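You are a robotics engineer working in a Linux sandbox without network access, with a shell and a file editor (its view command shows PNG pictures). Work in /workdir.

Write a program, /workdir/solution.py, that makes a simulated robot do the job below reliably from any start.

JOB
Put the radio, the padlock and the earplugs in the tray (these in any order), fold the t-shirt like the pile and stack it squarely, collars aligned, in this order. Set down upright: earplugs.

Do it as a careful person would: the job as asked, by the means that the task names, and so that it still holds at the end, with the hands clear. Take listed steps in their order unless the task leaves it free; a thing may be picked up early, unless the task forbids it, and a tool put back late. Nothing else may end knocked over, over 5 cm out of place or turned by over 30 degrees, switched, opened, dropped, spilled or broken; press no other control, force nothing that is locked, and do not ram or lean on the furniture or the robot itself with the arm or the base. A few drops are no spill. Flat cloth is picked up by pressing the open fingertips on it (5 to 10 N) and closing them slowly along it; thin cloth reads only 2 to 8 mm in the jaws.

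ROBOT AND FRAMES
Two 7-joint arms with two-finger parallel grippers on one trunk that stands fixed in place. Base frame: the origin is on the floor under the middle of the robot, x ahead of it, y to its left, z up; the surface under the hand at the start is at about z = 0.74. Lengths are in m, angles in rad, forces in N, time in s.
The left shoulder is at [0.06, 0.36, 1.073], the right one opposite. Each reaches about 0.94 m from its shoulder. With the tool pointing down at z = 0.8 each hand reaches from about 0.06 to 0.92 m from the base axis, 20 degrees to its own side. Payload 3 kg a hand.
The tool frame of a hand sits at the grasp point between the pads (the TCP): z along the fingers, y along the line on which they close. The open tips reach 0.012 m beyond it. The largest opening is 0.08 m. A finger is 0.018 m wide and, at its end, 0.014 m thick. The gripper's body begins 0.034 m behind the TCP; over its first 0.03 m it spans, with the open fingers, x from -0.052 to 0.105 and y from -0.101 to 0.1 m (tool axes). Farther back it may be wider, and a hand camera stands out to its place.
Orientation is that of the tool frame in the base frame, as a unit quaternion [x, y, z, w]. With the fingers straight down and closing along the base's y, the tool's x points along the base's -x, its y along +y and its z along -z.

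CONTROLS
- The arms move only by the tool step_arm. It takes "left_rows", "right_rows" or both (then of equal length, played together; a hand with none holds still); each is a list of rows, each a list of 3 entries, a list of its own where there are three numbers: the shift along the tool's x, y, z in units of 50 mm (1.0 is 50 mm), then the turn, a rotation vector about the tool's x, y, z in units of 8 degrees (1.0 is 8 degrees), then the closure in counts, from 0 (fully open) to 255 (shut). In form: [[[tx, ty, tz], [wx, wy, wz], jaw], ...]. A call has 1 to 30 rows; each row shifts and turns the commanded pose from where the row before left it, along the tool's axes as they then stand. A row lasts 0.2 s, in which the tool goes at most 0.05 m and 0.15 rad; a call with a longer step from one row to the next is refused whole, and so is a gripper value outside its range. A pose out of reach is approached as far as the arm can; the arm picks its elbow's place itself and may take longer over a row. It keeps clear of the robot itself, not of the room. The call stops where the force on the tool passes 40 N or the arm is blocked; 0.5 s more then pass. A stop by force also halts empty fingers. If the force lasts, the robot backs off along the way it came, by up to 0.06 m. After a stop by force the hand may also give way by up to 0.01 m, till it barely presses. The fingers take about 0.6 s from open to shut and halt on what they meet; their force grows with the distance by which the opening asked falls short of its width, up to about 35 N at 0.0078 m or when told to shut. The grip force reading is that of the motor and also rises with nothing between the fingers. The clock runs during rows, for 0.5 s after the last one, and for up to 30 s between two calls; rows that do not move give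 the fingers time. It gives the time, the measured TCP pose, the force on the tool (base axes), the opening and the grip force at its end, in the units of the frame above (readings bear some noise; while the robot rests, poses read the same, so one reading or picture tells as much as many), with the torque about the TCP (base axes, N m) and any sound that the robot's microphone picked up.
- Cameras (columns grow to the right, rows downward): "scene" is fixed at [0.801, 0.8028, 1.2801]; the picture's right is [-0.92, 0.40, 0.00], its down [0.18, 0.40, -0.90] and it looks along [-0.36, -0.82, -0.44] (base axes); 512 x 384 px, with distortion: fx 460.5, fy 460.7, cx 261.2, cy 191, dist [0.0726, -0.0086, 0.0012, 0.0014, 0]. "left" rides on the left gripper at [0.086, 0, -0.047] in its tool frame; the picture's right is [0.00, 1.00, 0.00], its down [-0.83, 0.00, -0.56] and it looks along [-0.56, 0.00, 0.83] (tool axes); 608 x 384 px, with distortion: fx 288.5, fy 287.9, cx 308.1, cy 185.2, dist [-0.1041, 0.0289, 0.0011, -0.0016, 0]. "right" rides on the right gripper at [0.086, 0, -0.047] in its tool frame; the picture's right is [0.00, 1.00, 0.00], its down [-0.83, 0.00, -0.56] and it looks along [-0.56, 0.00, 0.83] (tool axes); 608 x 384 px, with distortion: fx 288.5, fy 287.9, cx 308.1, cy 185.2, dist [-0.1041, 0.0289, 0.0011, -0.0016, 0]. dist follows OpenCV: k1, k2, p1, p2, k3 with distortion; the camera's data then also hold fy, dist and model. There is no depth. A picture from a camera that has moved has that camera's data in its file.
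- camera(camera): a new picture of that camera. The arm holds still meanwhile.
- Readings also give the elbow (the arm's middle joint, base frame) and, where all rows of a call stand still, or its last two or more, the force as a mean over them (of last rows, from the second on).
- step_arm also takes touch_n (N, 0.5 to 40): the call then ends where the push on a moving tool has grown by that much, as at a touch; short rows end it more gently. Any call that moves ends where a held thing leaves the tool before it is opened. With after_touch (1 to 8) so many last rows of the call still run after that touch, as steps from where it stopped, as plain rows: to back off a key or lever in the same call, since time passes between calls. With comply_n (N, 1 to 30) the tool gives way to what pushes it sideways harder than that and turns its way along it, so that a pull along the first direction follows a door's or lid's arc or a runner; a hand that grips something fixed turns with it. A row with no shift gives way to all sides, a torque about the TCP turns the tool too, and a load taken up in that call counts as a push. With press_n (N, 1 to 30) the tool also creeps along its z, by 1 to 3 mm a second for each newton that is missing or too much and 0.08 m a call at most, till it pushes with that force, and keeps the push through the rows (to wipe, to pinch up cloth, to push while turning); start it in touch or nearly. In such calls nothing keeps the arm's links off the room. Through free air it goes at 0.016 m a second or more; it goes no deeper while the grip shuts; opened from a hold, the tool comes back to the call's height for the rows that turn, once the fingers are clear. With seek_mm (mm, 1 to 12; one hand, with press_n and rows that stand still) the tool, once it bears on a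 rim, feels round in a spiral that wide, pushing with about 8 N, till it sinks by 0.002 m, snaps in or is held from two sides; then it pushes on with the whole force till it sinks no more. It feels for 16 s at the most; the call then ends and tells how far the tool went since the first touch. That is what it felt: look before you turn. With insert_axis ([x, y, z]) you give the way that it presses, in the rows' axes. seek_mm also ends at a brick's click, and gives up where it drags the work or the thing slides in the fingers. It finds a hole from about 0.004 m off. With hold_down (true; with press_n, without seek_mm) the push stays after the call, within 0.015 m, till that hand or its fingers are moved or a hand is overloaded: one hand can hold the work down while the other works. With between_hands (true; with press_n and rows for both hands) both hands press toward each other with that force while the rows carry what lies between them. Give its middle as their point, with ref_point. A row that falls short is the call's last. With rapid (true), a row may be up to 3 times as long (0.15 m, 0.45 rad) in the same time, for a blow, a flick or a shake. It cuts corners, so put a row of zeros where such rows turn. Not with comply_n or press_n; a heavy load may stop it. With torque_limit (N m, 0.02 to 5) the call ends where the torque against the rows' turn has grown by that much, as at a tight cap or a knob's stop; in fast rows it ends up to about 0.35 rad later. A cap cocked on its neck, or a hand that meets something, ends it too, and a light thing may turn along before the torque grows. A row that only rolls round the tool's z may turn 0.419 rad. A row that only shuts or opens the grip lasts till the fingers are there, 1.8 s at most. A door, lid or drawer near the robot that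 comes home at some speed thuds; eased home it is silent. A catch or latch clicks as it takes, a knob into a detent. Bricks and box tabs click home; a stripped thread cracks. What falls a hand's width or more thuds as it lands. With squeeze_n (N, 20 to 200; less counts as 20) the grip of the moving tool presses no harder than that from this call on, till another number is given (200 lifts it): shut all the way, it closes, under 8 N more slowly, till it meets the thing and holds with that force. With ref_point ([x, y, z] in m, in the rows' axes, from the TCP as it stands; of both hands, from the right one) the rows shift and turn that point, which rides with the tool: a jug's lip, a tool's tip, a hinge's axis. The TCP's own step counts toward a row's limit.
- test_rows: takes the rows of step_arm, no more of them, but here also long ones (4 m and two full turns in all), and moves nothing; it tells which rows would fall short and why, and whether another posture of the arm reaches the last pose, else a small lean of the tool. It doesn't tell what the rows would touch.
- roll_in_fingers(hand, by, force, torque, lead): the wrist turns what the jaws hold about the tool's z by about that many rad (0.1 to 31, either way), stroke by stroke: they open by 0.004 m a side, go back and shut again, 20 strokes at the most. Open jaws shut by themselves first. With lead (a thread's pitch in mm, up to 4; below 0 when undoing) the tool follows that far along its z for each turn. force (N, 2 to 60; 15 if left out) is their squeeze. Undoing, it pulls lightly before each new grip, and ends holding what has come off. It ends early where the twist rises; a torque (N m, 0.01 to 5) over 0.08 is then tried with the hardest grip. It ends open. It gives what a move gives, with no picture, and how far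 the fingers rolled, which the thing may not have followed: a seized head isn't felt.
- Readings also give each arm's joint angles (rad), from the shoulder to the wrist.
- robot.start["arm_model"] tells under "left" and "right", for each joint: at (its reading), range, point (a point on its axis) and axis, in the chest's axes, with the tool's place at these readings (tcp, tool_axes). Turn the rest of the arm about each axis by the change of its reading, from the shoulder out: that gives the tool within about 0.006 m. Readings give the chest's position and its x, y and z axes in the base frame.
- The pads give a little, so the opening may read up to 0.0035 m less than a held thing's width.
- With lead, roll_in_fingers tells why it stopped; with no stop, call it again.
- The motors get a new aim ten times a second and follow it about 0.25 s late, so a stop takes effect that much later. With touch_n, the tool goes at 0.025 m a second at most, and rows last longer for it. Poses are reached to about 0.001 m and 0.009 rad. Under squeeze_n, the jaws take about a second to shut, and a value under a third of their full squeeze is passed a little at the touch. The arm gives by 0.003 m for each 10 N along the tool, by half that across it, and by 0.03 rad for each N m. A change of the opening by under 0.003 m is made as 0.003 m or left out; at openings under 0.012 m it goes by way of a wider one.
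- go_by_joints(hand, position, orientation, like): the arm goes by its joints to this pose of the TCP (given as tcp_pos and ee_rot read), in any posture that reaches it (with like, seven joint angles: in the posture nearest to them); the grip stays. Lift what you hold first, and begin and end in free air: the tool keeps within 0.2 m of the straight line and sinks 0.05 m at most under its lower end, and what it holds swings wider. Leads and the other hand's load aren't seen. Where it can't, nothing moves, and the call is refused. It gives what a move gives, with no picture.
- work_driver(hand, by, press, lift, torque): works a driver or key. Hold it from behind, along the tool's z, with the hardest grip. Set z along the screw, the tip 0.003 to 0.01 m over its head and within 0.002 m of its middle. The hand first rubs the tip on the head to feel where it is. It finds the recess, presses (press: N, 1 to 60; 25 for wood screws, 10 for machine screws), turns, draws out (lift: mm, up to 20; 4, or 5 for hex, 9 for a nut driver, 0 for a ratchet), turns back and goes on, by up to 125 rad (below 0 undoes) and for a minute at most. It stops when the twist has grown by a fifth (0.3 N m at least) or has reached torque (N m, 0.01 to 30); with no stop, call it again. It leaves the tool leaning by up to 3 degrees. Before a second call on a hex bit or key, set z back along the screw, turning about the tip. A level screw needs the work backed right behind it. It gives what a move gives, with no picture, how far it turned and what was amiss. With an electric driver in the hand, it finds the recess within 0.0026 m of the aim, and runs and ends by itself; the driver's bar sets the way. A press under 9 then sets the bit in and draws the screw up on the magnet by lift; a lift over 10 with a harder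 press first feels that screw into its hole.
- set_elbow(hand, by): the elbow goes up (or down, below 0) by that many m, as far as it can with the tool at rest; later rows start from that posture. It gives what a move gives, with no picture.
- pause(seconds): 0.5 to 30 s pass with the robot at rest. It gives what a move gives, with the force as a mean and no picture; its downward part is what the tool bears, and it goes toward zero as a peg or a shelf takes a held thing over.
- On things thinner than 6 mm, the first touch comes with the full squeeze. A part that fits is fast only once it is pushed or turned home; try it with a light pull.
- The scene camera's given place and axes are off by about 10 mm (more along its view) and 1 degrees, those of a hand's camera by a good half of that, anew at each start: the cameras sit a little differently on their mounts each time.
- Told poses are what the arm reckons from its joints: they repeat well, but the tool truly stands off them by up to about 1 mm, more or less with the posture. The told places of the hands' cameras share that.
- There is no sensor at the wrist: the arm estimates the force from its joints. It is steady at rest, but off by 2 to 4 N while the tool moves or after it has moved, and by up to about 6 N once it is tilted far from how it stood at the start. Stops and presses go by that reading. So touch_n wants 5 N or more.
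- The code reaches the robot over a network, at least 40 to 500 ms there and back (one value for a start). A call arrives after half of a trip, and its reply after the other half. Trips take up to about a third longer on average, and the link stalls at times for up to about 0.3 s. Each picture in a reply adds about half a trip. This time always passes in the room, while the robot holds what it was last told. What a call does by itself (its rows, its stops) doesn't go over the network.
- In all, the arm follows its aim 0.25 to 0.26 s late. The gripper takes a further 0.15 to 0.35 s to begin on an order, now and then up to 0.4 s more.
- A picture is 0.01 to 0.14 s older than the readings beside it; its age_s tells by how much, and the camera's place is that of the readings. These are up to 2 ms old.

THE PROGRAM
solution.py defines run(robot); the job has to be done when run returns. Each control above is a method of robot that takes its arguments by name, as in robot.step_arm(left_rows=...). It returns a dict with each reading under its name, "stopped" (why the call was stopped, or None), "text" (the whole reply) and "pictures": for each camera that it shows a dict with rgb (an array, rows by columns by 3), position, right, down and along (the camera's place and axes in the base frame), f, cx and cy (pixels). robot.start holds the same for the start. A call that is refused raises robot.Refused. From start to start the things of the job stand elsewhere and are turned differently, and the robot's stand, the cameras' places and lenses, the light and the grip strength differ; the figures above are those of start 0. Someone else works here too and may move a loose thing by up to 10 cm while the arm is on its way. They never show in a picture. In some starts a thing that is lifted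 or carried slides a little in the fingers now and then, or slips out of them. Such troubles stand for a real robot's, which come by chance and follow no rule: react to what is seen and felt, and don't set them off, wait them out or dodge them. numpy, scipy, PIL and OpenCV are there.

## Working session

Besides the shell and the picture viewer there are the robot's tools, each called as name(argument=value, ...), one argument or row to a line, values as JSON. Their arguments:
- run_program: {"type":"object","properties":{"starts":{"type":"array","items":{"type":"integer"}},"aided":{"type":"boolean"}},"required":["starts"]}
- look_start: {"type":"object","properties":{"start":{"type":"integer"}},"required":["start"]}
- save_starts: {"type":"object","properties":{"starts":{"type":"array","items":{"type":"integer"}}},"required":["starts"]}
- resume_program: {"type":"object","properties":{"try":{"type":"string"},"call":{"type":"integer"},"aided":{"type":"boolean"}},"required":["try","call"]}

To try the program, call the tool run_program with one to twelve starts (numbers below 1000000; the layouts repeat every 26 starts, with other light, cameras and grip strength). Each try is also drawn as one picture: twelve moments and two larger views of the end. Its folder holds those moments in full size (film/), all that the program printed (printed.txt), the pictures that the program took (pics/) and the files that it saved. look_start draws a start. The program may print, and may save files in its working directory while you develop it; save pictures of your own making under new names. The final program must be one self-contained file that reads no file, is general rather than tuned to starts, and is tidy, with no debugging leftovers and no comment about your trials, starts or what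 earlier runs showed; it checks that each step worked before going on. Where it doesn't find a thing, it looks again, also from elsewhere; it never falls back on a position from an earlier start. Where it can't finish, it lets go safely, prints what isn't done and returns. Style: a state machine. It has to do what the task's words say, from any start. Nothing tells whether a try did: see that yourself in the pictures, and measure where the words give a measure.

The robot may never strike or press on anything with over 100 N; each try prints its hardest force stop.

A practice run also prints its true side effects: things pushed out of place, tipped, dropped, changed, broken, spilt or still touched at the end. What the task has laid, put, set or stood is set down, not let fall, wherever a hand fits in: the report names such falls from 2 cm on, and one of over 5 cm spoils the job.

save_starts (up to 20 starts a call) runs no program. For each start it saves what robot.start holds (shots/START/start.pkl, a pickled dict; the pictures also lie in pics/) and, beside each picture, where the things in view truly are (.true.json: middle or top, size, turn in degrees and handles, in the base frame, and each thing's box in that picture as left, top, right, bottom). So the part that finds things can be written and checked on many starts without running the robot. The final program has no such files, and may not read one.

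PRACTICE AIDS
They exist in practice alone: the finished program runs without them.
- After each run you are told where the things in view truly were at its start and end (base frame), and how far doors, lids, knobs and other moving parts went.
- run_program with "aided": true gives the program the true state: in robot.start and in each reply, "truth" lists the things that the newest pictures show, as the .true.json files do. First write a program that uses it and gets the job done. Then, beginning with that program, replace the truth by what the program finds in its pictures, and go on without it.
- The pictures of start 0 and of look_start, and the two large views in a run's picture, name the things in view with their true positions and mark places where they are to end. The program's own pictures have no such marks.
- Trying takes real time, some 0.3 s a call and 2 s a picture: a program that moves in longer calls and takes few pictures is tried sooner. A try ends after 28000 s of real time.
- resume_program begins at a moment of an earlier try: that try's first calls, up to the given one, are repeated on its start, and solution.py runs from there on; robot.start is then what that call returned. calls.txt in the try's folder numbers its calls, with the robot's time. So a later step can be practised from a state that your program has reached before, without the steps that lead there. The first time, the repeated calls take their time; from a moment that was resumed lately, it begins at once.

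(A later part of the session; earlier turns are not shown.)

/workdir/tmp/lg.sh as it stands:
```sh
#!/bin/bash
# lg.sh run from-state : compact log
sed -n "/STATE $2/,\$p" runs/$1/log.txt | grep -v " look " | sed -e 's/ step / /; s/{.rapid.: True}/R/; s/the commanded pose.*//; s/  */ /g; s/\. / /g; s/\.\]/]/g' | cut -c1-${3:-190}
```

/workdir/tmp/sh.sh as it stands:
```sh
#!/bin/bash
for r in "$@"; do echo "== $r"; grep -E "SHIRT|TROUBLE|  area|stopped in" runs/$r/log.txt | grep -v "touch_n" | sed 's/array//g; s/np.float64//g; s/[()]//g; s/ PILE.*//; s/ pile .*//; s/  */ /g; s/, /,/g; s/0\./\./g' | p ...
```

run_program(
  starts=[10,1,0,9,5,12],
  aided=true,
)

```text
start 10: the program ran to its end; ended at 162 s after 116 calls; force stops 0; side effects: shirt on the floor; picture: runs/016_start10/film.png
truly, at the start (base frame, m): radio middle [0.607, -0.102, 0.755], turned -107.0 degrees; shirt tray top [0.69, -0.35, 0.744], turned -90.0 degrees; padlock middle [0.467, -0.02, 0.75], turned 37.0 degrees; earplugs middle [0.511, 0.24, 0.762], turned 106.0 degrees; blue t-shirt middle [0.609, 0.081, 0.77], its own corners (two of the hem, then the upper outer ends) [[0.534, 0.109, 0.742], [0.596, 0.054, 0.744], [0.59, -0.003, 0.741], [0.562, 0.175, 0.741]], the middle of its top edge [0.706, 0.048, 0.749], 18% lying open; tray middle [0.69, -0.35, 0.76], turned -90.0 degrees; folded blue t-shirt middle [0.618, 0.471, 0.771], turned -103.0 degrees; folded blue t-shirt middle [0.627, 0.469, 0.75], turned -105.0 degrees
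truly, at the end (base frame, m): radio middle [0.709, -0.38, 0.759], turned -90.0 degrees; shirt tray top [0.69, -0.35, 0.744], turned -90.0 degrees; padlock middle [0.736, -0.307, 0.754], turned 180.0 degrees; earplugs middle [0.655, -0.296, 0.766], turned 107.0 degrees; blue t-shirt middle [0.31, -0.149, 0.029], its own corners (two of the hem, then the upper outer ends) [[0.393, -0.19, 0.001], [0.36, -0.246, 0.002], [0.325, -0.091, 0.058], [0.337, -0.051, 0.001]], the middle of its top edge [0.157, -0.108, 0.05], 25% lying open
truly, parts that move: brown mailer right inner wall turns from 90 (shut) to 0 (open) degrees: -0 at the start, -0 to -0 on the way, -0 at the end; brown mailer right wall top turns from 90 (shut) to 0 (open) degrees: -0 at the start, -0 to -0 on the way, -0 at the end; brown mailer right front ear turns from 90 (shut) to 0 (open) degrees: -0 at the start, -0 to -0 on the way, -0 at the end
take_second: the t-shirt is not in view
read_shirt: the t-shirt is not in view
read_shirt: the t-shirt is not in view
read_shirt: the t-shirt is not in view
read_shirt: the t-shirt is not in view
read_shirt: the t-shirt is not in view
read_shirt: the t-shirt is not in view
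read_shirt: the t-shirt is not in view
read_shirt: the t-shirt is not in view
read_shirt: the t-shirt is not in view
read_shirt: the t-shirt is not in view
read_shirt: the t-shirt is not in view
read_shirt: the t-shirt is not in view
read_shirt: the t-shirt is not in view
read_shirt: the t-shirt is not in view
Not done: the t-shirt not folded and stacked

start 1: the program ran to its end; ended at 308 s after 197 calls; force stops 0; side effects: none; picture: runs/016_start1/film.png
truly, at the start (base frame, m): radio middle [0.486, -0.376, 0.755], turned -168.0 degrees; shirt tray top [0.69, -0.45, 0.744], turned -90.0 degrees; padlock middle [0.588, -0.174, 0.75], turned -59.0 degrees; earplugs middle [0.466, 0.152, 0.762], turned -84.0 degrees; blue t-shirt middle [0.709, -0.026, 0.77], its own corners (two of the hem, then the upper outer ends) [[0.642, 0.02, 0.742], [0.688, -0.049, 0.744], [0.668, -0.102, 0.741], [0.687, 0.077, 0.741]], the middle of its top edge [0.793, -0.083, 0.749], 17% lying open; tray middle [0.69, -0.45, 0.76], turned -90.0 degrees; folded blue t-shirt middle [0.652, 0.3, 0.771], turned -98.0 degrees; folded blue t-shirt middle [0.661, 0.295, 0.75], turned -101.0 degrees
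truly, at the end (base frame, m): radio middle [0.726, -0.457, 0.759], turned 180.0 degrees; shirt tray top [0.69, -0.45, 0.744], turned -90.0 degrees; padlock middle [0.645, -0.485, 0.754], turned -90.0 degrees; earplugs middle [0.645, -0.434, 0.766], turned -39.0 degrees; blue t-shirt middle [0.606, 0.324, 0.789], its own corners (two of the hem, then the upper outer ends) [[0.786, 0.361, 0.791], [0.655, 0.25, 0.792], [0.61, 0.301, 0.788], [0.625, 0.357, 0.786]], the middle of its top edge [0.679, 0.282, 0.783], 28% lying open
truly, parts that move: brown mailer right inner wall turns from 90 (shut) to 0 (open) degrees: -0 at the start, -0 to -0 on the way, -0 at the end; brown mailer right outer wall turns from 90 (shut) to 0 (open) degrees: -0 at the start, -0 to -0 on the way, -0 at the end; brown mailer right front ear turns from 90 (shut) to 0 (open) degrees: -0 at the start, -0 to -0 on the way, -0 at the end; brown mailer right lid wing turns from 90 (shut) to 0 (open) degrees: 0 at the start, 0 to 0 on the way, 0 at the end; brown mailer right back ear turns from 90 (shut) to 0 (open) degrees: 0 at the start, 0 to 0 on the way, 0 at the end
square_up: the fingers took no cloth
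read_shirt: the t-shirt is not in view
read_shirt: the t-shirt is not in view
read_shirt: the t-shirt is not in view
read_shirt: the t-shirt is not in view
read_shirt: the t-shirt is not in view
read_shirt: the t-shirt is not in view
read_shirt: the t-shirt is not in view
Not done: the t-shirt not folded and stacked

start 0: the program ran to its end; ended at 298 s after 165 calls; force stops 0; side effects: none; picture: runs/016_start0/film.png
truly, at the start (base frame, m): radio middle [0.536, -0.379, 0.755], turned -14.0 degrees; shirt tray top [0.74, -0.4, 0.744], turned -90.0 degrees; padlock middle [0.516, -0.151, 0.75], turned 160.0 degrees; earplugs middle [0.525, 0.301, 0.762], turned 152.0 degrees; blue t-shirt middle [0.75, 0.031, 0.77], its own corners (two of the hem, then the upper outer ends) [[0.67, 0.021, 0.742], [0.75, 0.001, 0.744], [0.771, -0.053, 0.741], [0.665, 0.093, 0.741]], the middle of its top edge [0.851, 0.046, 0.749], 18% lying open; tray middle [0.74, -0.4, 0.76], turned -90.0 degrees
truly, at the end (base frame, m): radio middle [0.777, -0.401, 0.759], turned -3.0 degrees; shirt tray top [0.74, -0.389, 0.744], turned -93.0 degrees; padlock middle [0.691, -0.428, 0.754], turned 178.0 degrees; earplugs middle [0.691, -0.326, 0.766], turned 9.0 degrees; blue t-shirt middle [0.775, 0.095, 0.766], its own corners (two of the hem, then the upper outer ends) [[0.739, 0.097, 0.763], [0.784, 0.12, 0.801], [0.826, 0.143, 0.749], [0.828, 0.1, 0.742]], the middle of its top edge [0.736, 0.158, 0.747], 17% lying open
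truly, parts that move: brown mailer right front ear turns from 90 (shut) to 0 (open) degrees: -0 at the start, -0 to -0 on the way, -0 at the end; brown mailer right inner wall turns from 90 (shut) to 0 (open) degrees: -0 at the start, -0 to -0 on the way, -0 at the end; brown mailer right wall top turns from 90 (shut) to 0 (open) degrees: -0 at the start, -0 to -0 on the way, -0 at the end
place_item: the earplugs did not arrive
pick_item: the earplugs is not in the grip
pick_item: the earplugs is not in the grip
pick_item: the earplugs is not in the grip
pick_item: the earplugs is not in the grip
shake_out: the cloth left the fingers
Not done: the t-shirt not folded and stacked

start 9: the program ran to its end; ended at 292 s after 167 calls; force stops 0; side effects: none; picture: runs/016_start9/film.png
truly, at the start (base frame, m): radio middle [0.457, -0.486, 0.755], turned -180.0 degrees; shirt tray top [0.69, -0.65, 0.744], turned -90.0 degrees; padlock middle [0.575, -0.361, 0.75], turned 135.0 degrees; earplugs middle [0.562, -0.021, 0.762], turned 49.0 degrees; blue t-shirt middle [0.667, -0.166, 0.77], its own corners (two of the hem, then the upper outer ends) [[0.601, -0.119, 0.742], [0.646, -0.188, 0.744], [0.625, -0.241, 0.741], [0.647, -0.063, 0.741]], the middle of its top edge [0.75, -0.224, 0.749], 18% lying open; folded blue t-shirt middle [0.685, 0.224, 0.771], turned -92.0 degrees; folded blue t-shirt middle [0.694, 0.225, 0.75], turned -95.0 degrees
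truly, at the end (base frame, m): radio middle [0.729, -0.655, 0.759], turned -180.0 degrees; shirt tray top [0.69, -0.65, 0.744], turned -90.0 degrees; padlock middle [0.635, -0.683, 0.754], turned 90.0 degrees; earplugs middle [0.644, -0.625, 0.766], turned 4.0 degrees; blue t-shirt middle [0.442, -0.048, 0.749], its own corners (two of the hem, then the upper outer ends) [[0.575, 0.029, 0.753], [0.549, -0.048, 0.753], [0.441, -0.08, 0.745], [0.4, -0.024, 0.745]], the middle of its top edge [0.489, -0.043, 0.763], 29% lying open
truly, parts that move: brown mailer right inner wall turns from 90 (shut) to 0 (open) degrees: -0 at the start, -0 to -0 on the way, -0 at the end; brown mailer right front ear turns from 90 (shut) to 0 (open) degrees: -0 at the start, -0 to -0 on the way, -0 at the end; brown mailer right wall top turns from 90 (shut) to 0 (open) degrees: -0 at the start, -0 to -0 on the way, -0 at the end; brown mailer right outer wall turns from 90 (shut) to 0 (open) degrees: -0 at the start, -0 to -0 on the way, -0 at the end; brown mailer right back ear turns from 90 (shut) to 0 (open) degrees: 0 at the start, 0 to 0 on the way, 0 at the end
line_up: the folded t-shirt has lost its shape
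Not done: the t-shirt not folded and stacked

start 5: the program ran to its end; ended at 375 s after 212 calls; force stops 0; side effects: none; picture: runs/016_start5/film.png
truly, at the start (base frame, m): radio middle [0.604, -0.161, 0.755], turned -174.0 degrees; shirt tray top [0.69, -0.35, 0.744], turned -90.0 degrees; padlock middle [0.498, -0.034, 0.75], turned 49.0 degrees; earplugs middle [0.555, 0.22, 0.762], turned 3.0 degrees; blue t-shirt middle [0.723, 0.127, 0.77], its own corners (two of the hem, then the upper outer ends) [[0.648, 0.155, 0.742], [0.71, 0.1, 0.744], [0.704, 0.043, 0.741], [0.676, 0.221, 0.741]], the middle of its top edge [0.82, 0.094, 0.749], 18% lying open; folded blue t-shirt middle [0.686, 0.529, 0.771], turned -74.0 degrees; tray middle [0.69, -0.35, 0.76], turned -90.0 degrees
truly, at the end (base frame, m): radio middle [0.725, -0.359, 0.759], turned 179.0 degrees; shirt tray top [0.69, -0.35, 0.744], turned -90.0 degrees; padlock middle [0.642, -0.384, 0.754], turned 90.0 degrees; earplugs middle [0.651, -0.335, 0.766], turned -84.0 degrees; blue t-shirt middle [0.663, 0.507, 0.795], its own corners (two of the hem, then the upper outer ends) [[0.746, 0.65, 0.799], [0.758, 0.502, 0.796], [0.673, 0.443, 0.793], [0.638, 0.543, 0.793]], the middle of its top edge [0.676, 0.498, 0.812], 27% lying open; folded blue t-shirt middle [0.686, 0.529, 0.771], turned -74.0 degrees; folded blue t-shirt middle [0.696, 0.542, 0.75], turned -76.0 degrees; licence key case middle [0.62, 0.707, 0.748], turned 3.0 degrees; bus coupler middle [0.505, 0.707, 0.748], turned -2.0 degrees
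truly, parts that move: brown mailer right inner wall turns from 90 (shut) to 0 (open) degrees: -0 at the start, -0 to -0 on the way, -0 at the end; brown mailer right wall top turns from 90 (shut) to 0 (open) degrees: -0 at the start, -0 to -0 on the way, -0 at the end; brown mailer right front ear turns from 90 (shut) to 0 (open) degrees: -0 at the start, -0 to -0 on the way, -0 at the end; brown mailer right back ear turns from 90 (shut) to 0 (open) degrees: 0 at the start, 0 to 0 on the way, 0 at the end; brown mailer right outer wall turns from 90 (shut) to 0 (open) degrees: -0 at the start, -0 to -0 on the way, -0 at the end; brown mailer right lid wing turns from 90 (shut) to 0 (open) degrees: 0 at the start, 0 to 0 on the way, 0 at the end; brown mailer lid turns from 90 (shut) to 0 (open) degrees: -0 at the start, -0 to -0 on the way, -0 at the end; brown mailer tuck flap turns from 90 (shut) to 0 (open) degrees: -0 at the start, -0 to -0 on the way, -0 at the end
fold_half: the fingers took no cloth
fold_half: the fingers took no cloth
Done.

start 12: the program ran to its end; ended at 232 s after 113 calls; force stops 0; side effects: none; picture: runs/016_start12/film.png
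truly, at the start (base frame, m): radio middle [0.348, -0.288, 0.755], turned 147.0 degrees; shirt tray top [0.54, -0.4, 0.744], turned -90.0 degrees; padlock middle [0.351, -0.09, 0.75], turned 116.0 degrees; earplugs middle [0.404, 0.324, 0.762], turned -136.0 degrees; blue t-shirt middle [0.484, 0.048, 0.77], its own corners (two of the hem, then the upper outer ends) [[0.407, 0.071, 0.742], [0.472, 0.02, 0.744], [0.47, -0.037, 0.741], [0.432, 0.139, 0.741]], the middle of its top edge [0.583, 0.02, 0.749], 18% lying open; tray middle [0.54, -0.4, 0.76], turned -90.0 degrees; folded blue t-shirt middle [0.601, 0.466, 0.771], turned -88.0 degrees; folded blue t-shirt middle [0.61, 0.471, 0.75], turned -90.0 degrees
truly, at the end (base frame, m): radio middle [0.576, -0.411, 0.759], turned 179.0 degrees; shirt tray top [0.54, -0.4, 0.744], turned -90.0 degrees; padlock middle [0.493, -0.434, 0.754], turned 90.0 degrees; earplugs middle [0.495, -0.38, 0.766], turned 89.0 degrees; blue t-shirt middle [0.577, 0.0, 0.747], its own corners (two of the hem, then the upper outer ends) [[0.424, -0.162, 0.742], [0.423, 0.117, 0.742], [0.656, 0.15, 0.741], [0.655, -0.175, 0.741]], the middle of its top edge [0.781, 0.009, 0.742], 77% lying open
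truly, parts that move: brown mailer right inner wall turns from 90 (shut) to 0 (open) degrees: -0 at the start, -0 to -0 on the way, -0 at the end; brown mailer right wall top turns from 90 (shut) to 0 (open) degrees: -0 at the start, -0 to -0 on the way, -0 at the end; brown mailer right outer wall turns from 90 (shut) to 0 (open) degrees: -0 at the start, -0 to -0 on the way, -0 at the end; brown mailer right front ear turns from 90 (shut) to 0 (open) degrees: -0 at the start, -0 to -0 on the way, -0 at the end; brown mailer right back ear turns from 90 (shut) to 0 (open) degrees: 0 at the start, 0 to 0 on the way, 0 at the end
place_item: the padlock did not arrive
Not done: the t-shirt not folded and stacked
```

```bash
cd /workdir; export PYTHONPATH=$PYTHONPATH:tmp; tmp/lg.sh 016_start10 take_tip 170 | head -22;  tmp/sh.sh 016_start1 016_start5 016_start9 016_start12 016_start0 | grep -v "not in view" | cut -c1-235; python3 tmp/V.py 5 304 016_start1:1..8,-8 016_start5:1..20
```

```text
STATE take_tip after #62 cpu 13.6
 #63 [116.4|234] go_b n= {'hand': 'left'} l:[0.42 0.4 1.08] g80.1 F[-1 -1 0] r:[ 0.518 -0.143 1.19 ] g56.0 F[ 2 -2 -1] 
 #64 [118.7|237] go_b n= {'hand': 'right'} l:[0.42 0.4 1.08] g80.1 F[0 0 1] r:[0.608 0.075 1.04 ] g56.0 F[-1 -0 -0] 
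 #66 [121.0|245] n=6 R r:[0.698 0.034 0.8 ] g29.7 F[-1 1 -1] 
 #67 [122.0|256] n=2 r:[0.698 0.034 0.762] g30.1 F[1 1 0] 
 #68 [125.2|295] n=11 {'press_n': 7} r:[0.7 0.034 0.757] g2.4 F[-0 -1 8] 
 #69 [129.2|354] n=17 R r:[ 0.507 -0.184 0.816] g2.1 F[-0 1 -0] 
STATE take_second after #69 cpu 14.1
 #70 [131.2|384] n=6 R l:[0.627 0.086 0.96 ] g80.1 F[-0 1 1] 
TROUBLE take_second the t-shirt is not in view line 1552
 #72 [134.8|429] n=2 {'touch_n': 6} r:[ 0.507 -0.184 0.761] g2.1 F[-1 1 2] stopped in row 2 (right hand): the force on the tool changed by as muc
 #73 [136.4|445] n=3 r:[ 0.506 -0.185 0.76 ] g22.0 F[-1 1 0] 
 #74 [138.2|470] n=6 r:[ 0.506 -0.185 0.89 ] g22.0 F[-1 -0 -1] 
STATE read_shirt after #74 cpu 14.5
 #75 [140.8|489] n=5 R l:[0.519 0.236 1.19 ] g80.1 F[-0 2 0] r:[ 0.518 -0.145 1.19 ] g80.1 F[ 0 -0 -0] 
TROUBLE read_shirt the t-shirt is not in view line 1504
 SHIRT -> read_shirt [[0.393, -0.19, -0.739], [0.36, -0.246, -0.738], [0.325, -0.091, -0.682], [0.337, -0.051, -0.739], [0.157, -0.108, -0.69]] open 0.25 top 0.075 c [0.3
 area 0.0306 sheet None packet None drag None pile (array([0.612, 0.465]), array([0.22 , 0.198]), np.float64(-0.24))
STATE read_shirt after #77 cpu 14.9
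 #78 [143.2|507] n=1 R l:[0.517 0.238 1.19 ] g80.1 F[ 0 0 -1] r:[ 0.518 -0.143 1.19 ] g80.1 F[0 1 0] 
TROUBLE read_shirt the t-shirt is not in view line 1504
 SHIRT -> read_shirt [[0.393, -0.19, -0.739], [0.36, -0.246, -0.738], [0.325, -0.091, -0.682], [0.337, -0.051, -0.739], [0.157, -0.108, -0.69]] open 0.25 top 0.075 c [0.3
== 016_start1

 -> take_tip [[.642,.02,.002],[.688,-.049,.004],[.668,-.102,.001],[.687,.077,.001],[.793,-.083,.009]] open .17 top .828 c [.709,-.026]  area .0319 sheet None packet None drag None 
 -> shake_out [[.477,-.31,.002],[.449,.031,.012],[.777,.138,.007],[.749,-.327,.02],[.627,-.083,.006]] open .66 top .773 c [.667,-.111]  area .1224 sheet None packet None drag None 
 -> fold_side [[.406,-.24,.003],[.401,.101,.011],[.742,.17,.009],[.786,-.316,.005],[.87,-.052,.002]] open .96 top .771 c [.653,-.063]  area .1774 sheet [ .642,-.06 ],[.492,.352],.027 packet None drag None 
 -> fold_side [[.407,-.239,.002],[.423,.088,.035],[.744,-.025,.016],[.784,-.312,.005],[.871,-.046,.002]] open .81 top .777 c [.656,-.079]  area .1435 sheet [ .639,-.057],[.481,.352],.04 packet None drag None 
 -> fold_side [[.404,-.168,.016],[.419,.093,.031],[.742,-.008,.016],[.744,-.052,.027],[.871,-.032,.002]] open .62 top .78 c [.655,-.046]  area .1109 sheet [ .64 ,-.051],[.473,.352],.063 packet None drag None 
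 -> fold_side [[.4,-.163,.016],[.426,-.006,.018],[.742,-.008,.016],[.743,-.051,.027],[.871,-.032,.002]] open .59 top .78 c [.653,-.048]  area .1053 sheet [ .637,-.045],[.48 ,.352],.088 packet None drag None 
 -> fold_half [[.398,-.105,.013],[.425,-.004,.018],[.741,-.009,.016],[.742,-.052,.027],[.87,-.034,.002]] open .56 top .78 c [.651,-.045]  area .0994 sheet [ .635,-.053],[.479,.352],.059 packet None drag None 
 -> line_up [[.399,-.144,.018],[.421,-.006,.011],[.506,-.034,.005],[.528,-.093,.005],[.412,-.055,.02]] open .3 top .792 c [.518,-.052]  area .0532 sheet None packet [ .512,-.055],[.235,.229],-3.025 drag None 
 -> line_up [[.601,.077,.017],[.64,-.062,.009],[.552,-.071,.005],[.508,-.027,.005],[.632,-.008,.006]] open .31 top .783 c [.534,-.06]  area .0531 sheet None packet [ .539,-.055],[.235,.23 ],.487 drag 1,.6 
 -> line_up [[.53,.142,.016],[.56,.0,.009],[.471,-.003,.005],[.431,.043,.005],[.556,.054,.006]] open .29 top .783 c [.455,.008]  area .0538 sheet None packet [.458,.012],[.232,.234],.487 drag 1,.6 
 -> stack [[.53,.142,.016],[.56,.0,.009],[.471,-.003,.005],[.431,.043,.005],[.556,.054,.006]] open .29 top .783 c [.455,.008]  area .0432 sheet None packet [.459,.011],[.229,.233],.467 drag 1,.6 
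 leg [[.552,.238,.141],[.597,.153,.012],[.509,.158,.005],[.474,.206,.012],[.593,.195,.044]] open .26 top .894 c [.49,.164] 
 leg [[.577,.324,.174],[.609,.205,.054],[.525,.221,.04],[.514,.282,.039],[.607,.254,.079]] open .24 top .926 c [.516,.241] 
 leg [[.603,.411,.173],[.606,.283,.056],[.53,.3,.06],[.534,.357,.047],[.613,.334,.076]] open .23 top .925 c [.527,.318] 
 leg [[.729,.332,.174],[.636,.248,.053],[.591,.288,.067],[.618,.34,.061],[.673,.276,.069]] open .25 top .926 c [.591,.313] 
 leg [[.772,.365,.067],[.65,.251,.052],[.607,.302,.051],[.622,.357,.046],[.672,.281,.043]] open .28 top .821 c [.602,.325] 
 -> square_up [[.782,.364,.055],[.65,.25,.052],[.606,.301,.049],[.621,.357,.046],[.672,.281,.043]] open .28 top .82 c [.601,.324]  area .0432 sheet None packet [.598,.313],[.229,.233],-.938 drag 1,.6 
TROUBLE square_up the fingers took no cloth line 1788 
 -> read_shirt [[.786,.361,.051],[.655,.25,.052],[.61,.301,.048],[.625,.357,.046],[.679,.282,.043]] open .28 top .819 c [.606,.324]  area .0432 sheet None packet [.598,.313],[.229,.233],-.938 drag 1,.6 
 -> read_shirt [[.786,.361,.051],[.655,.25,.052],[.61,.301,.048],[.625,.357,.046],[.679,.282,.043]] open .28 top .819 c [.606,.324]  area .0432 sheet None packet [.598,.313],[.229,.233],-.938 drag 1,.6 
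 -> read_shirt [[.786,.361,.051],[.655,.25,.052],[.61,.301,.048],[.625,.357,.046],[.679,.282,.043]] open .28 top .819 c [.606,.324]  area .0432 sheet None packet [.598,.313],[.229,.233],-.938 drag 1,.6 
 -> read_shirt [[.786,.361,.051],[.655,.25,.052],[.61,.301,.048],[.625,.357,.046],[.679,.282,.043]] open .28 top .819 c [.606,.324]  area .0432 sheet None packet [.598,.313],[.229,.233],-.938 drag 1,.6 
 -> read_shirt [[.786,.361,.051],[.655,.25,.052],[.61,.301,.048],[.625,.357,.046],[.679,.282,.043]] open .28 top .819 c [.606,.324]  area .0432 sheet None packet [.598,.313],[.229,.233],-.938 drag 1,.6 
 -> read_shirt [[.786,.361,.051],[.655,.25,.052],[.61,.301,.048],[.625,.357,.046],[.679,.282,.043]] open .28 top .819 c [.606,.324]  area .0432 sheet None packet [.598,.313],[.229,.233],-.938 drag 1,.6 
 -> read_shirt [[.786,.361,.051],[.655,.25,.052],[.61,.301,.048],[.625,.357,.046],[.679,.282,.043]] open .28 top .819 c [.606,.324]  area .0432 sheet None packet [.598,.313],[.229,.233],-.938 drag 1,.6
== 016_start5

 -> take_tip [[.648,.155,.002],[.71,.1,.004],[.704,.043,.001],[.676,.221,.001],[.82,.094,.009]] open .18 top .828 c [.723,.127]  area .0322 sheet None packet None drag None 
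 -> shake_out [[.493,-.187,.002],[.484,.157,.012],[.771,.27,.011],[.777,-.185,.017],[.648,.023,.006]] open .64 top .781 c [.689,.001]  area .1194 sheet None packet None drag None 
 -> fold_side [[.407,-.171,.003],[.4,.173,.011],[.75,.187,.001],[.746,-.202,.013],[.871,.017,.003]] open .95 top .769 c [.654,.008]  area .1736 sheet [.638,.01 ],[.487,.352],.027 packet None drag None 
 -> fold_side [[.407,-.171,.003],[.43,.178,.009],[.767,.095,.027],[.746,-.202,.013],[.871,.017,.004]] open .79 top .775 c [.655,-.011]  area .141 sheet [.636,.01 ],[.479,.352],.027 packet None drag None 
 -> fold_side [[.437,-.154,.007],[.43,.177,.009],[.77,.086,.027],[.736,-.003,.02],[.871,.005,.003]] open .61 top .774 c [.655,.008]  area .1077 sheet [.634,.006],[.475,.352],.012 packet None drag None 
 -> fold_side [[.437,-.155,.007],[.431,.033,.016],[.77,.086,.028],[.736,-.003,.02],[.871,.005,.003]] open .58 top .774 c [.655,.005]  area .1013 sheet [.635,.006],[.476,.352],.012 packet None drag None 
 -> fold_half [[.42,-.088,.013],[.43,.037,.016],[.77,.086,.028],[.735,-.003,.02],[.871,.005,.002]] open .54 top .774 c [.654,.008]  area .0961 sheet [.634,.007],[.478,.352],.014 packet None drag None 
TROUBLE fold_half the fingers took no cloth line 1682 
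 -> pull_back [[.422,-.091,.013],[.43,.037,.016],[.772,.084,.029],[.738,-.002,.019],[.874,.005,.002]] open .55 top .774 c [.656,.008]  area .0963 sheet [.636,.005],[.479,.352],.008 packet None drag None 
 -> fold_half [[.409,-.092,.014],[.415,.037,.015],[.759,.085,.029],[.725,.0,.02],[.862,.003,.002]] open .54 top .774 c [.642,.009]  area .095 sheet [.628,.004],[.471,.352],.004 packet None drag None 
TROUBLE fold_half the fingers took no cloth line 1682 
 -> fold_half [[.41,-.093,.014],[.417,.037,.015],[.759,.084,.029],[.726,.0,.018],[.861,.004,.002]] open .54 top .773 c [.643,.008]  area .0945 sheet [.627,.006],[.47 ,.352],.011 packet None drag None 
 -> line_up [[.415,-.089,.013],[.417,.035,.016],[.511,.073,.011],[.534,-.032,.017],[.496,.013,.033]] open .27 top .794 c [.513,.01]  area .0464 sheet None packet [.495,.009],[.245,.21 ],-3.125 drag None 
 -> line_up [[.573,.132,.016],[.618,.016,.017],[.552,-.059,.011],[.488,.03,.011],[.538,.0,.028]] open .27 top .794 c [.524,.0]  area .0464 sheet None packet [.538,.008],[.248,.21 ],.251 drag 1,.0 
 -> line_up [[.554,.354,.016],[.579,.233,.016],[.5,.17,.011],[.452,.268,.011],[.499,.232,.023]] open .27 top .795 c [.483,.233]  area .0474 sheet None packet [.492,.239],[.23 ,.209],.251 drag 1,.0 
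 -> stack [[.554,.354,.016],[.579,.233,.016],[.5,.17,.011],[.452,.268,.011],[.499,.232,.023]] open .27 top .795 c [.483,.233]  area .044 sheet None packet [.491,.234],[.229,.208],.281 drag 1,.0 
 leg [[.603,.451,.154],[.666,.392,.045],[.601,.336,.011],[.55,.424,.023],[.59,.38,.032]] open .21 top .894 c [.575,.385] 
 leg [[.653,.527,.186],[.702,.445,.073],[.631,.39,.025],[.588,.475,.06],[.617,.416,.075]] open .2 top .926 c [.612,.442] 
 leg [[.688,.579,.188],[.731,.484,.079],[.655,.421,.053],[.615,.516,.071],[.646,.459,.091]] open .22 top .928 c [.638,.48] 
 leg [[.707,.59,.187],[.744,.491,.08],[.664,.432,.056],[.63,.53,.072],[.659,.471,.092]] open .23 top .927 c [.65,.492] 
 leg [[.74,.636,.078],[.758,.502,.056],[.673,.443,.053],[.638,.543,.054],[.676,.498,.072]] open .26 top .835 c [.663,.508] 
 -> finish [[.746,.65,.059],[.758,.502,.056],[.673,.443,.053],[.638,.543,.053],[.676,.498,.072]] open .27 top .834 c [.663,.507]  area .044 sheet None packet [.668,.507],[.229,.208],.233 drag 1,.0
== 016_start9

 -> take_tip [[.601,-.119,.002],[.646,-.188,.004],[.625,-.241,.001],[.647,-.063,.001],[.75,-.224,.009]] open .18 top .828 c [.667,-.166]  area .0311 sheet None packet None drag None 
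 -> shake_out [[.48,-.372,.002],[.512,-.028,.012],[.796,.028,.001],[.725,-.443,.003],[.645,-.18,.006]] open .64 top .774 c [.692,-.209]  area .1178 sheet None packet None drag None 
 -> fold_side [[.405,-.311,.002],[.405,.027,.012],[.759,.05,.001],[.757,-.336,.001],[.872,-.129,.002]] open .94 top .763 c [.654,-.137]  area .1743 sheet [ .639,-.134],[.484,.352],.007 packet None drag None 
 -> fold_side [[.408,-.311,.002],[.434,.025,.017],[.756,-.085,.021],[.757,-.336,.001],[.872,-.123,.002]] open .79 top .77 c [.657,-.154]  area .139 sheet [ .638,-.129],[.477,.352],.028 packet None drag None 
 -> fold_side [[.4,-.221,.008],[.433,.025,.016],[.756,-.08,.024],[.744,-.152,.008],[.872,-.122,.002]] open .59 top .779 c [.656,-.128]  area .1049 sheet [ .638,-.129],[.477,.352],.028 packet None drag None 
 -> fold_side [[.401,-.222,.008],[.435,-.123,.011],[.756,-.08,.024],[.744,-.152,.008],[.872,-.122,.002]] open .55 top .779 c [.655,-.132]  area .0972 sheet [ .64 ,-.129],[.473,.352],.028 packet None drag None 
 -> pull_back [[.394,-.182,.013],[.437,-.121,.01],[.755,-.081,.024],[.741,-.154,.008],[.871,-.125,.002]] open .53 top .779 c [.652,-.129]  area .0945 sheet [ .633,-.13 ],[.482,.352],.026 packet None drag None 
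 -> fold_half [[.344,-.186,-.022],[.376,-.126,.003],[.697,-.082,.024],[.685,-.154,.008],[.816,-.124,.002]] open .5 top .779 c [.596,-.131]  area .085 sheet [ .584,-.126],[.47 ,.352],.04 packet None drag None 
 -> line_up [[.375,-.19,.011],[.412,-.116,.01],[.523,-.108,.005],[.552,-.174,.011],[.477,-.128,.03]] open .28 top .801 c [.519,-.137]  area .0494 sheet None packet [ .503,-.138],[.243,.215],-3.095 drag None 
 -> line_up [[.642,-.046,.012],[.63,-.129,.012],[.53,-.176,.005],[.483,-.126,.006],[.575,-.139,.025]] open .29 top .798 c [.526,-.146]  area .0498 sheet None packet [ .538,-.139],[.242,.216],.296 drag 1,.36 
 -> line_up [[.575,.029,.013],[.549,-.048,.013],[.441,-.08,.005],[.4,-.024,.005],[.489,-.043,.023]] open .29 top .795 c [.442,-.048]  area .0522 sheet None packet [ .455,-.039],[.242,.217],.296 drag 1,.36 
TROUBLE line_up the folded t-shirt has lost its shape line 1725 
 -> read_shirt [[.575,.029,.013],[.549,-.048,.013],[.441,-.08,.005],[.4,-.024,.005],[.489,-.043,.023]] open .29 top .795 c [.442,-.048]  area .0397 sheet None packet None drag 1,.36 
 -> take_tip [[.575,.029,.013],[.549,-.048,.013],[.441,-.08,.005],[.4,-.024,.005],[.489,-.043,.023]] open .29 top .795 c [.442,-.048]  area .0407 sheet None packet None drag 1,.36
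== 016_start12

  #35 [71.2|115] step n=3 r:[ .368 -.081 .856] g.0 F[-. -. -.] stopped in row 3 right hand: the held thing left the tool; the comma 
TROUBLE place_item the padlock did not arrive line 1433 
 -> take_tip [[.407,.071,.002],[.472,.02,.004],[.47,-.037,.001],[.432,.139,.001],[.583,.02,.009]] open .18 top .828 c [.484,.048]  area .0301 sheet None packet None drag None 
 -> shake_out [[.578,-.182,.002],[.565,.102,.002],[.745,.232,.001],[.715,-.237,.011],[.61,.001,.006]] open .51 top .774 c [.662,-.022]  area .0958 sheet None packet None drag None 
 -> shake_out [[.433,-.16,.002],[.416,.107,.002],[.649,.149,.001],[.654,-.178,.001],[.787,.007,.002]] open .77 top .77 c [.581,-.003]  area .1431 sheet None packet None drag None 
 -> shake_out [[.424,-.162,.002],[.423,.117,.002],[.656,.15,.001],[.655,-.175,.001],[.781,.009,.002]] open .77 top .772 c [.577,.0]  area .1424 sheet None packet None drag None
== 016_start0

  #51 [96.4|160] step n=20 r:[ .681 -.293 .871] g.0 F[ 1. -. 1.] stopped in row 19 right hand: the held thing left the tool; the comm 
TROUBLE place_item the earplugs did not arrive line 1433 
TROUBLE pick_item the earplugs is not in the grip line 1415 
TROUBLE pick_item the earplugs is not in the grip line 1415 
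TROUBLE pick_item the earplugs is not in the grip line 1415 
TROUBLE pick_item the earplugs is not in the grip line 1415 
 -> take_tip [[.67,.021,.002],[.75,.001,.004],[.771,-.053,.001],[.665,.093,.001],[.851,.046,.009]] open .18 top .828 c [.75,.031]  area .0327 sheet None packet None drag None 
 -> shake_out [[.538,-.282,.002],[.483,.061,.011],[.822,.162,.008],[.794,-.265,.008],[.661,-.044,.006]] open .64 top .78 c [.708,-.07]  area .1184 sheet None packet None drag None 
  #159 [272.7|737] step n=7 {'rapid': True} l:[.783 .109 1.231] g3.2 F[ 1. 2. -2.] r:[ .783 -.2 1.23 ] g.0 F[ 1. -. 3.] stopped in row 4 right hand: the held thing left the tool; the comma 
TROUBLE shake_out the cloth left the fingers line 1576 
 -> take_tip [[.739,.097,.023],[.784,.12,.061],[.826,.143,.009],[.828,.1,.002],[.736,.158,.007]] open .17 top .828 c [.775,.095]  area .0313 sheet None packet None drag None
```

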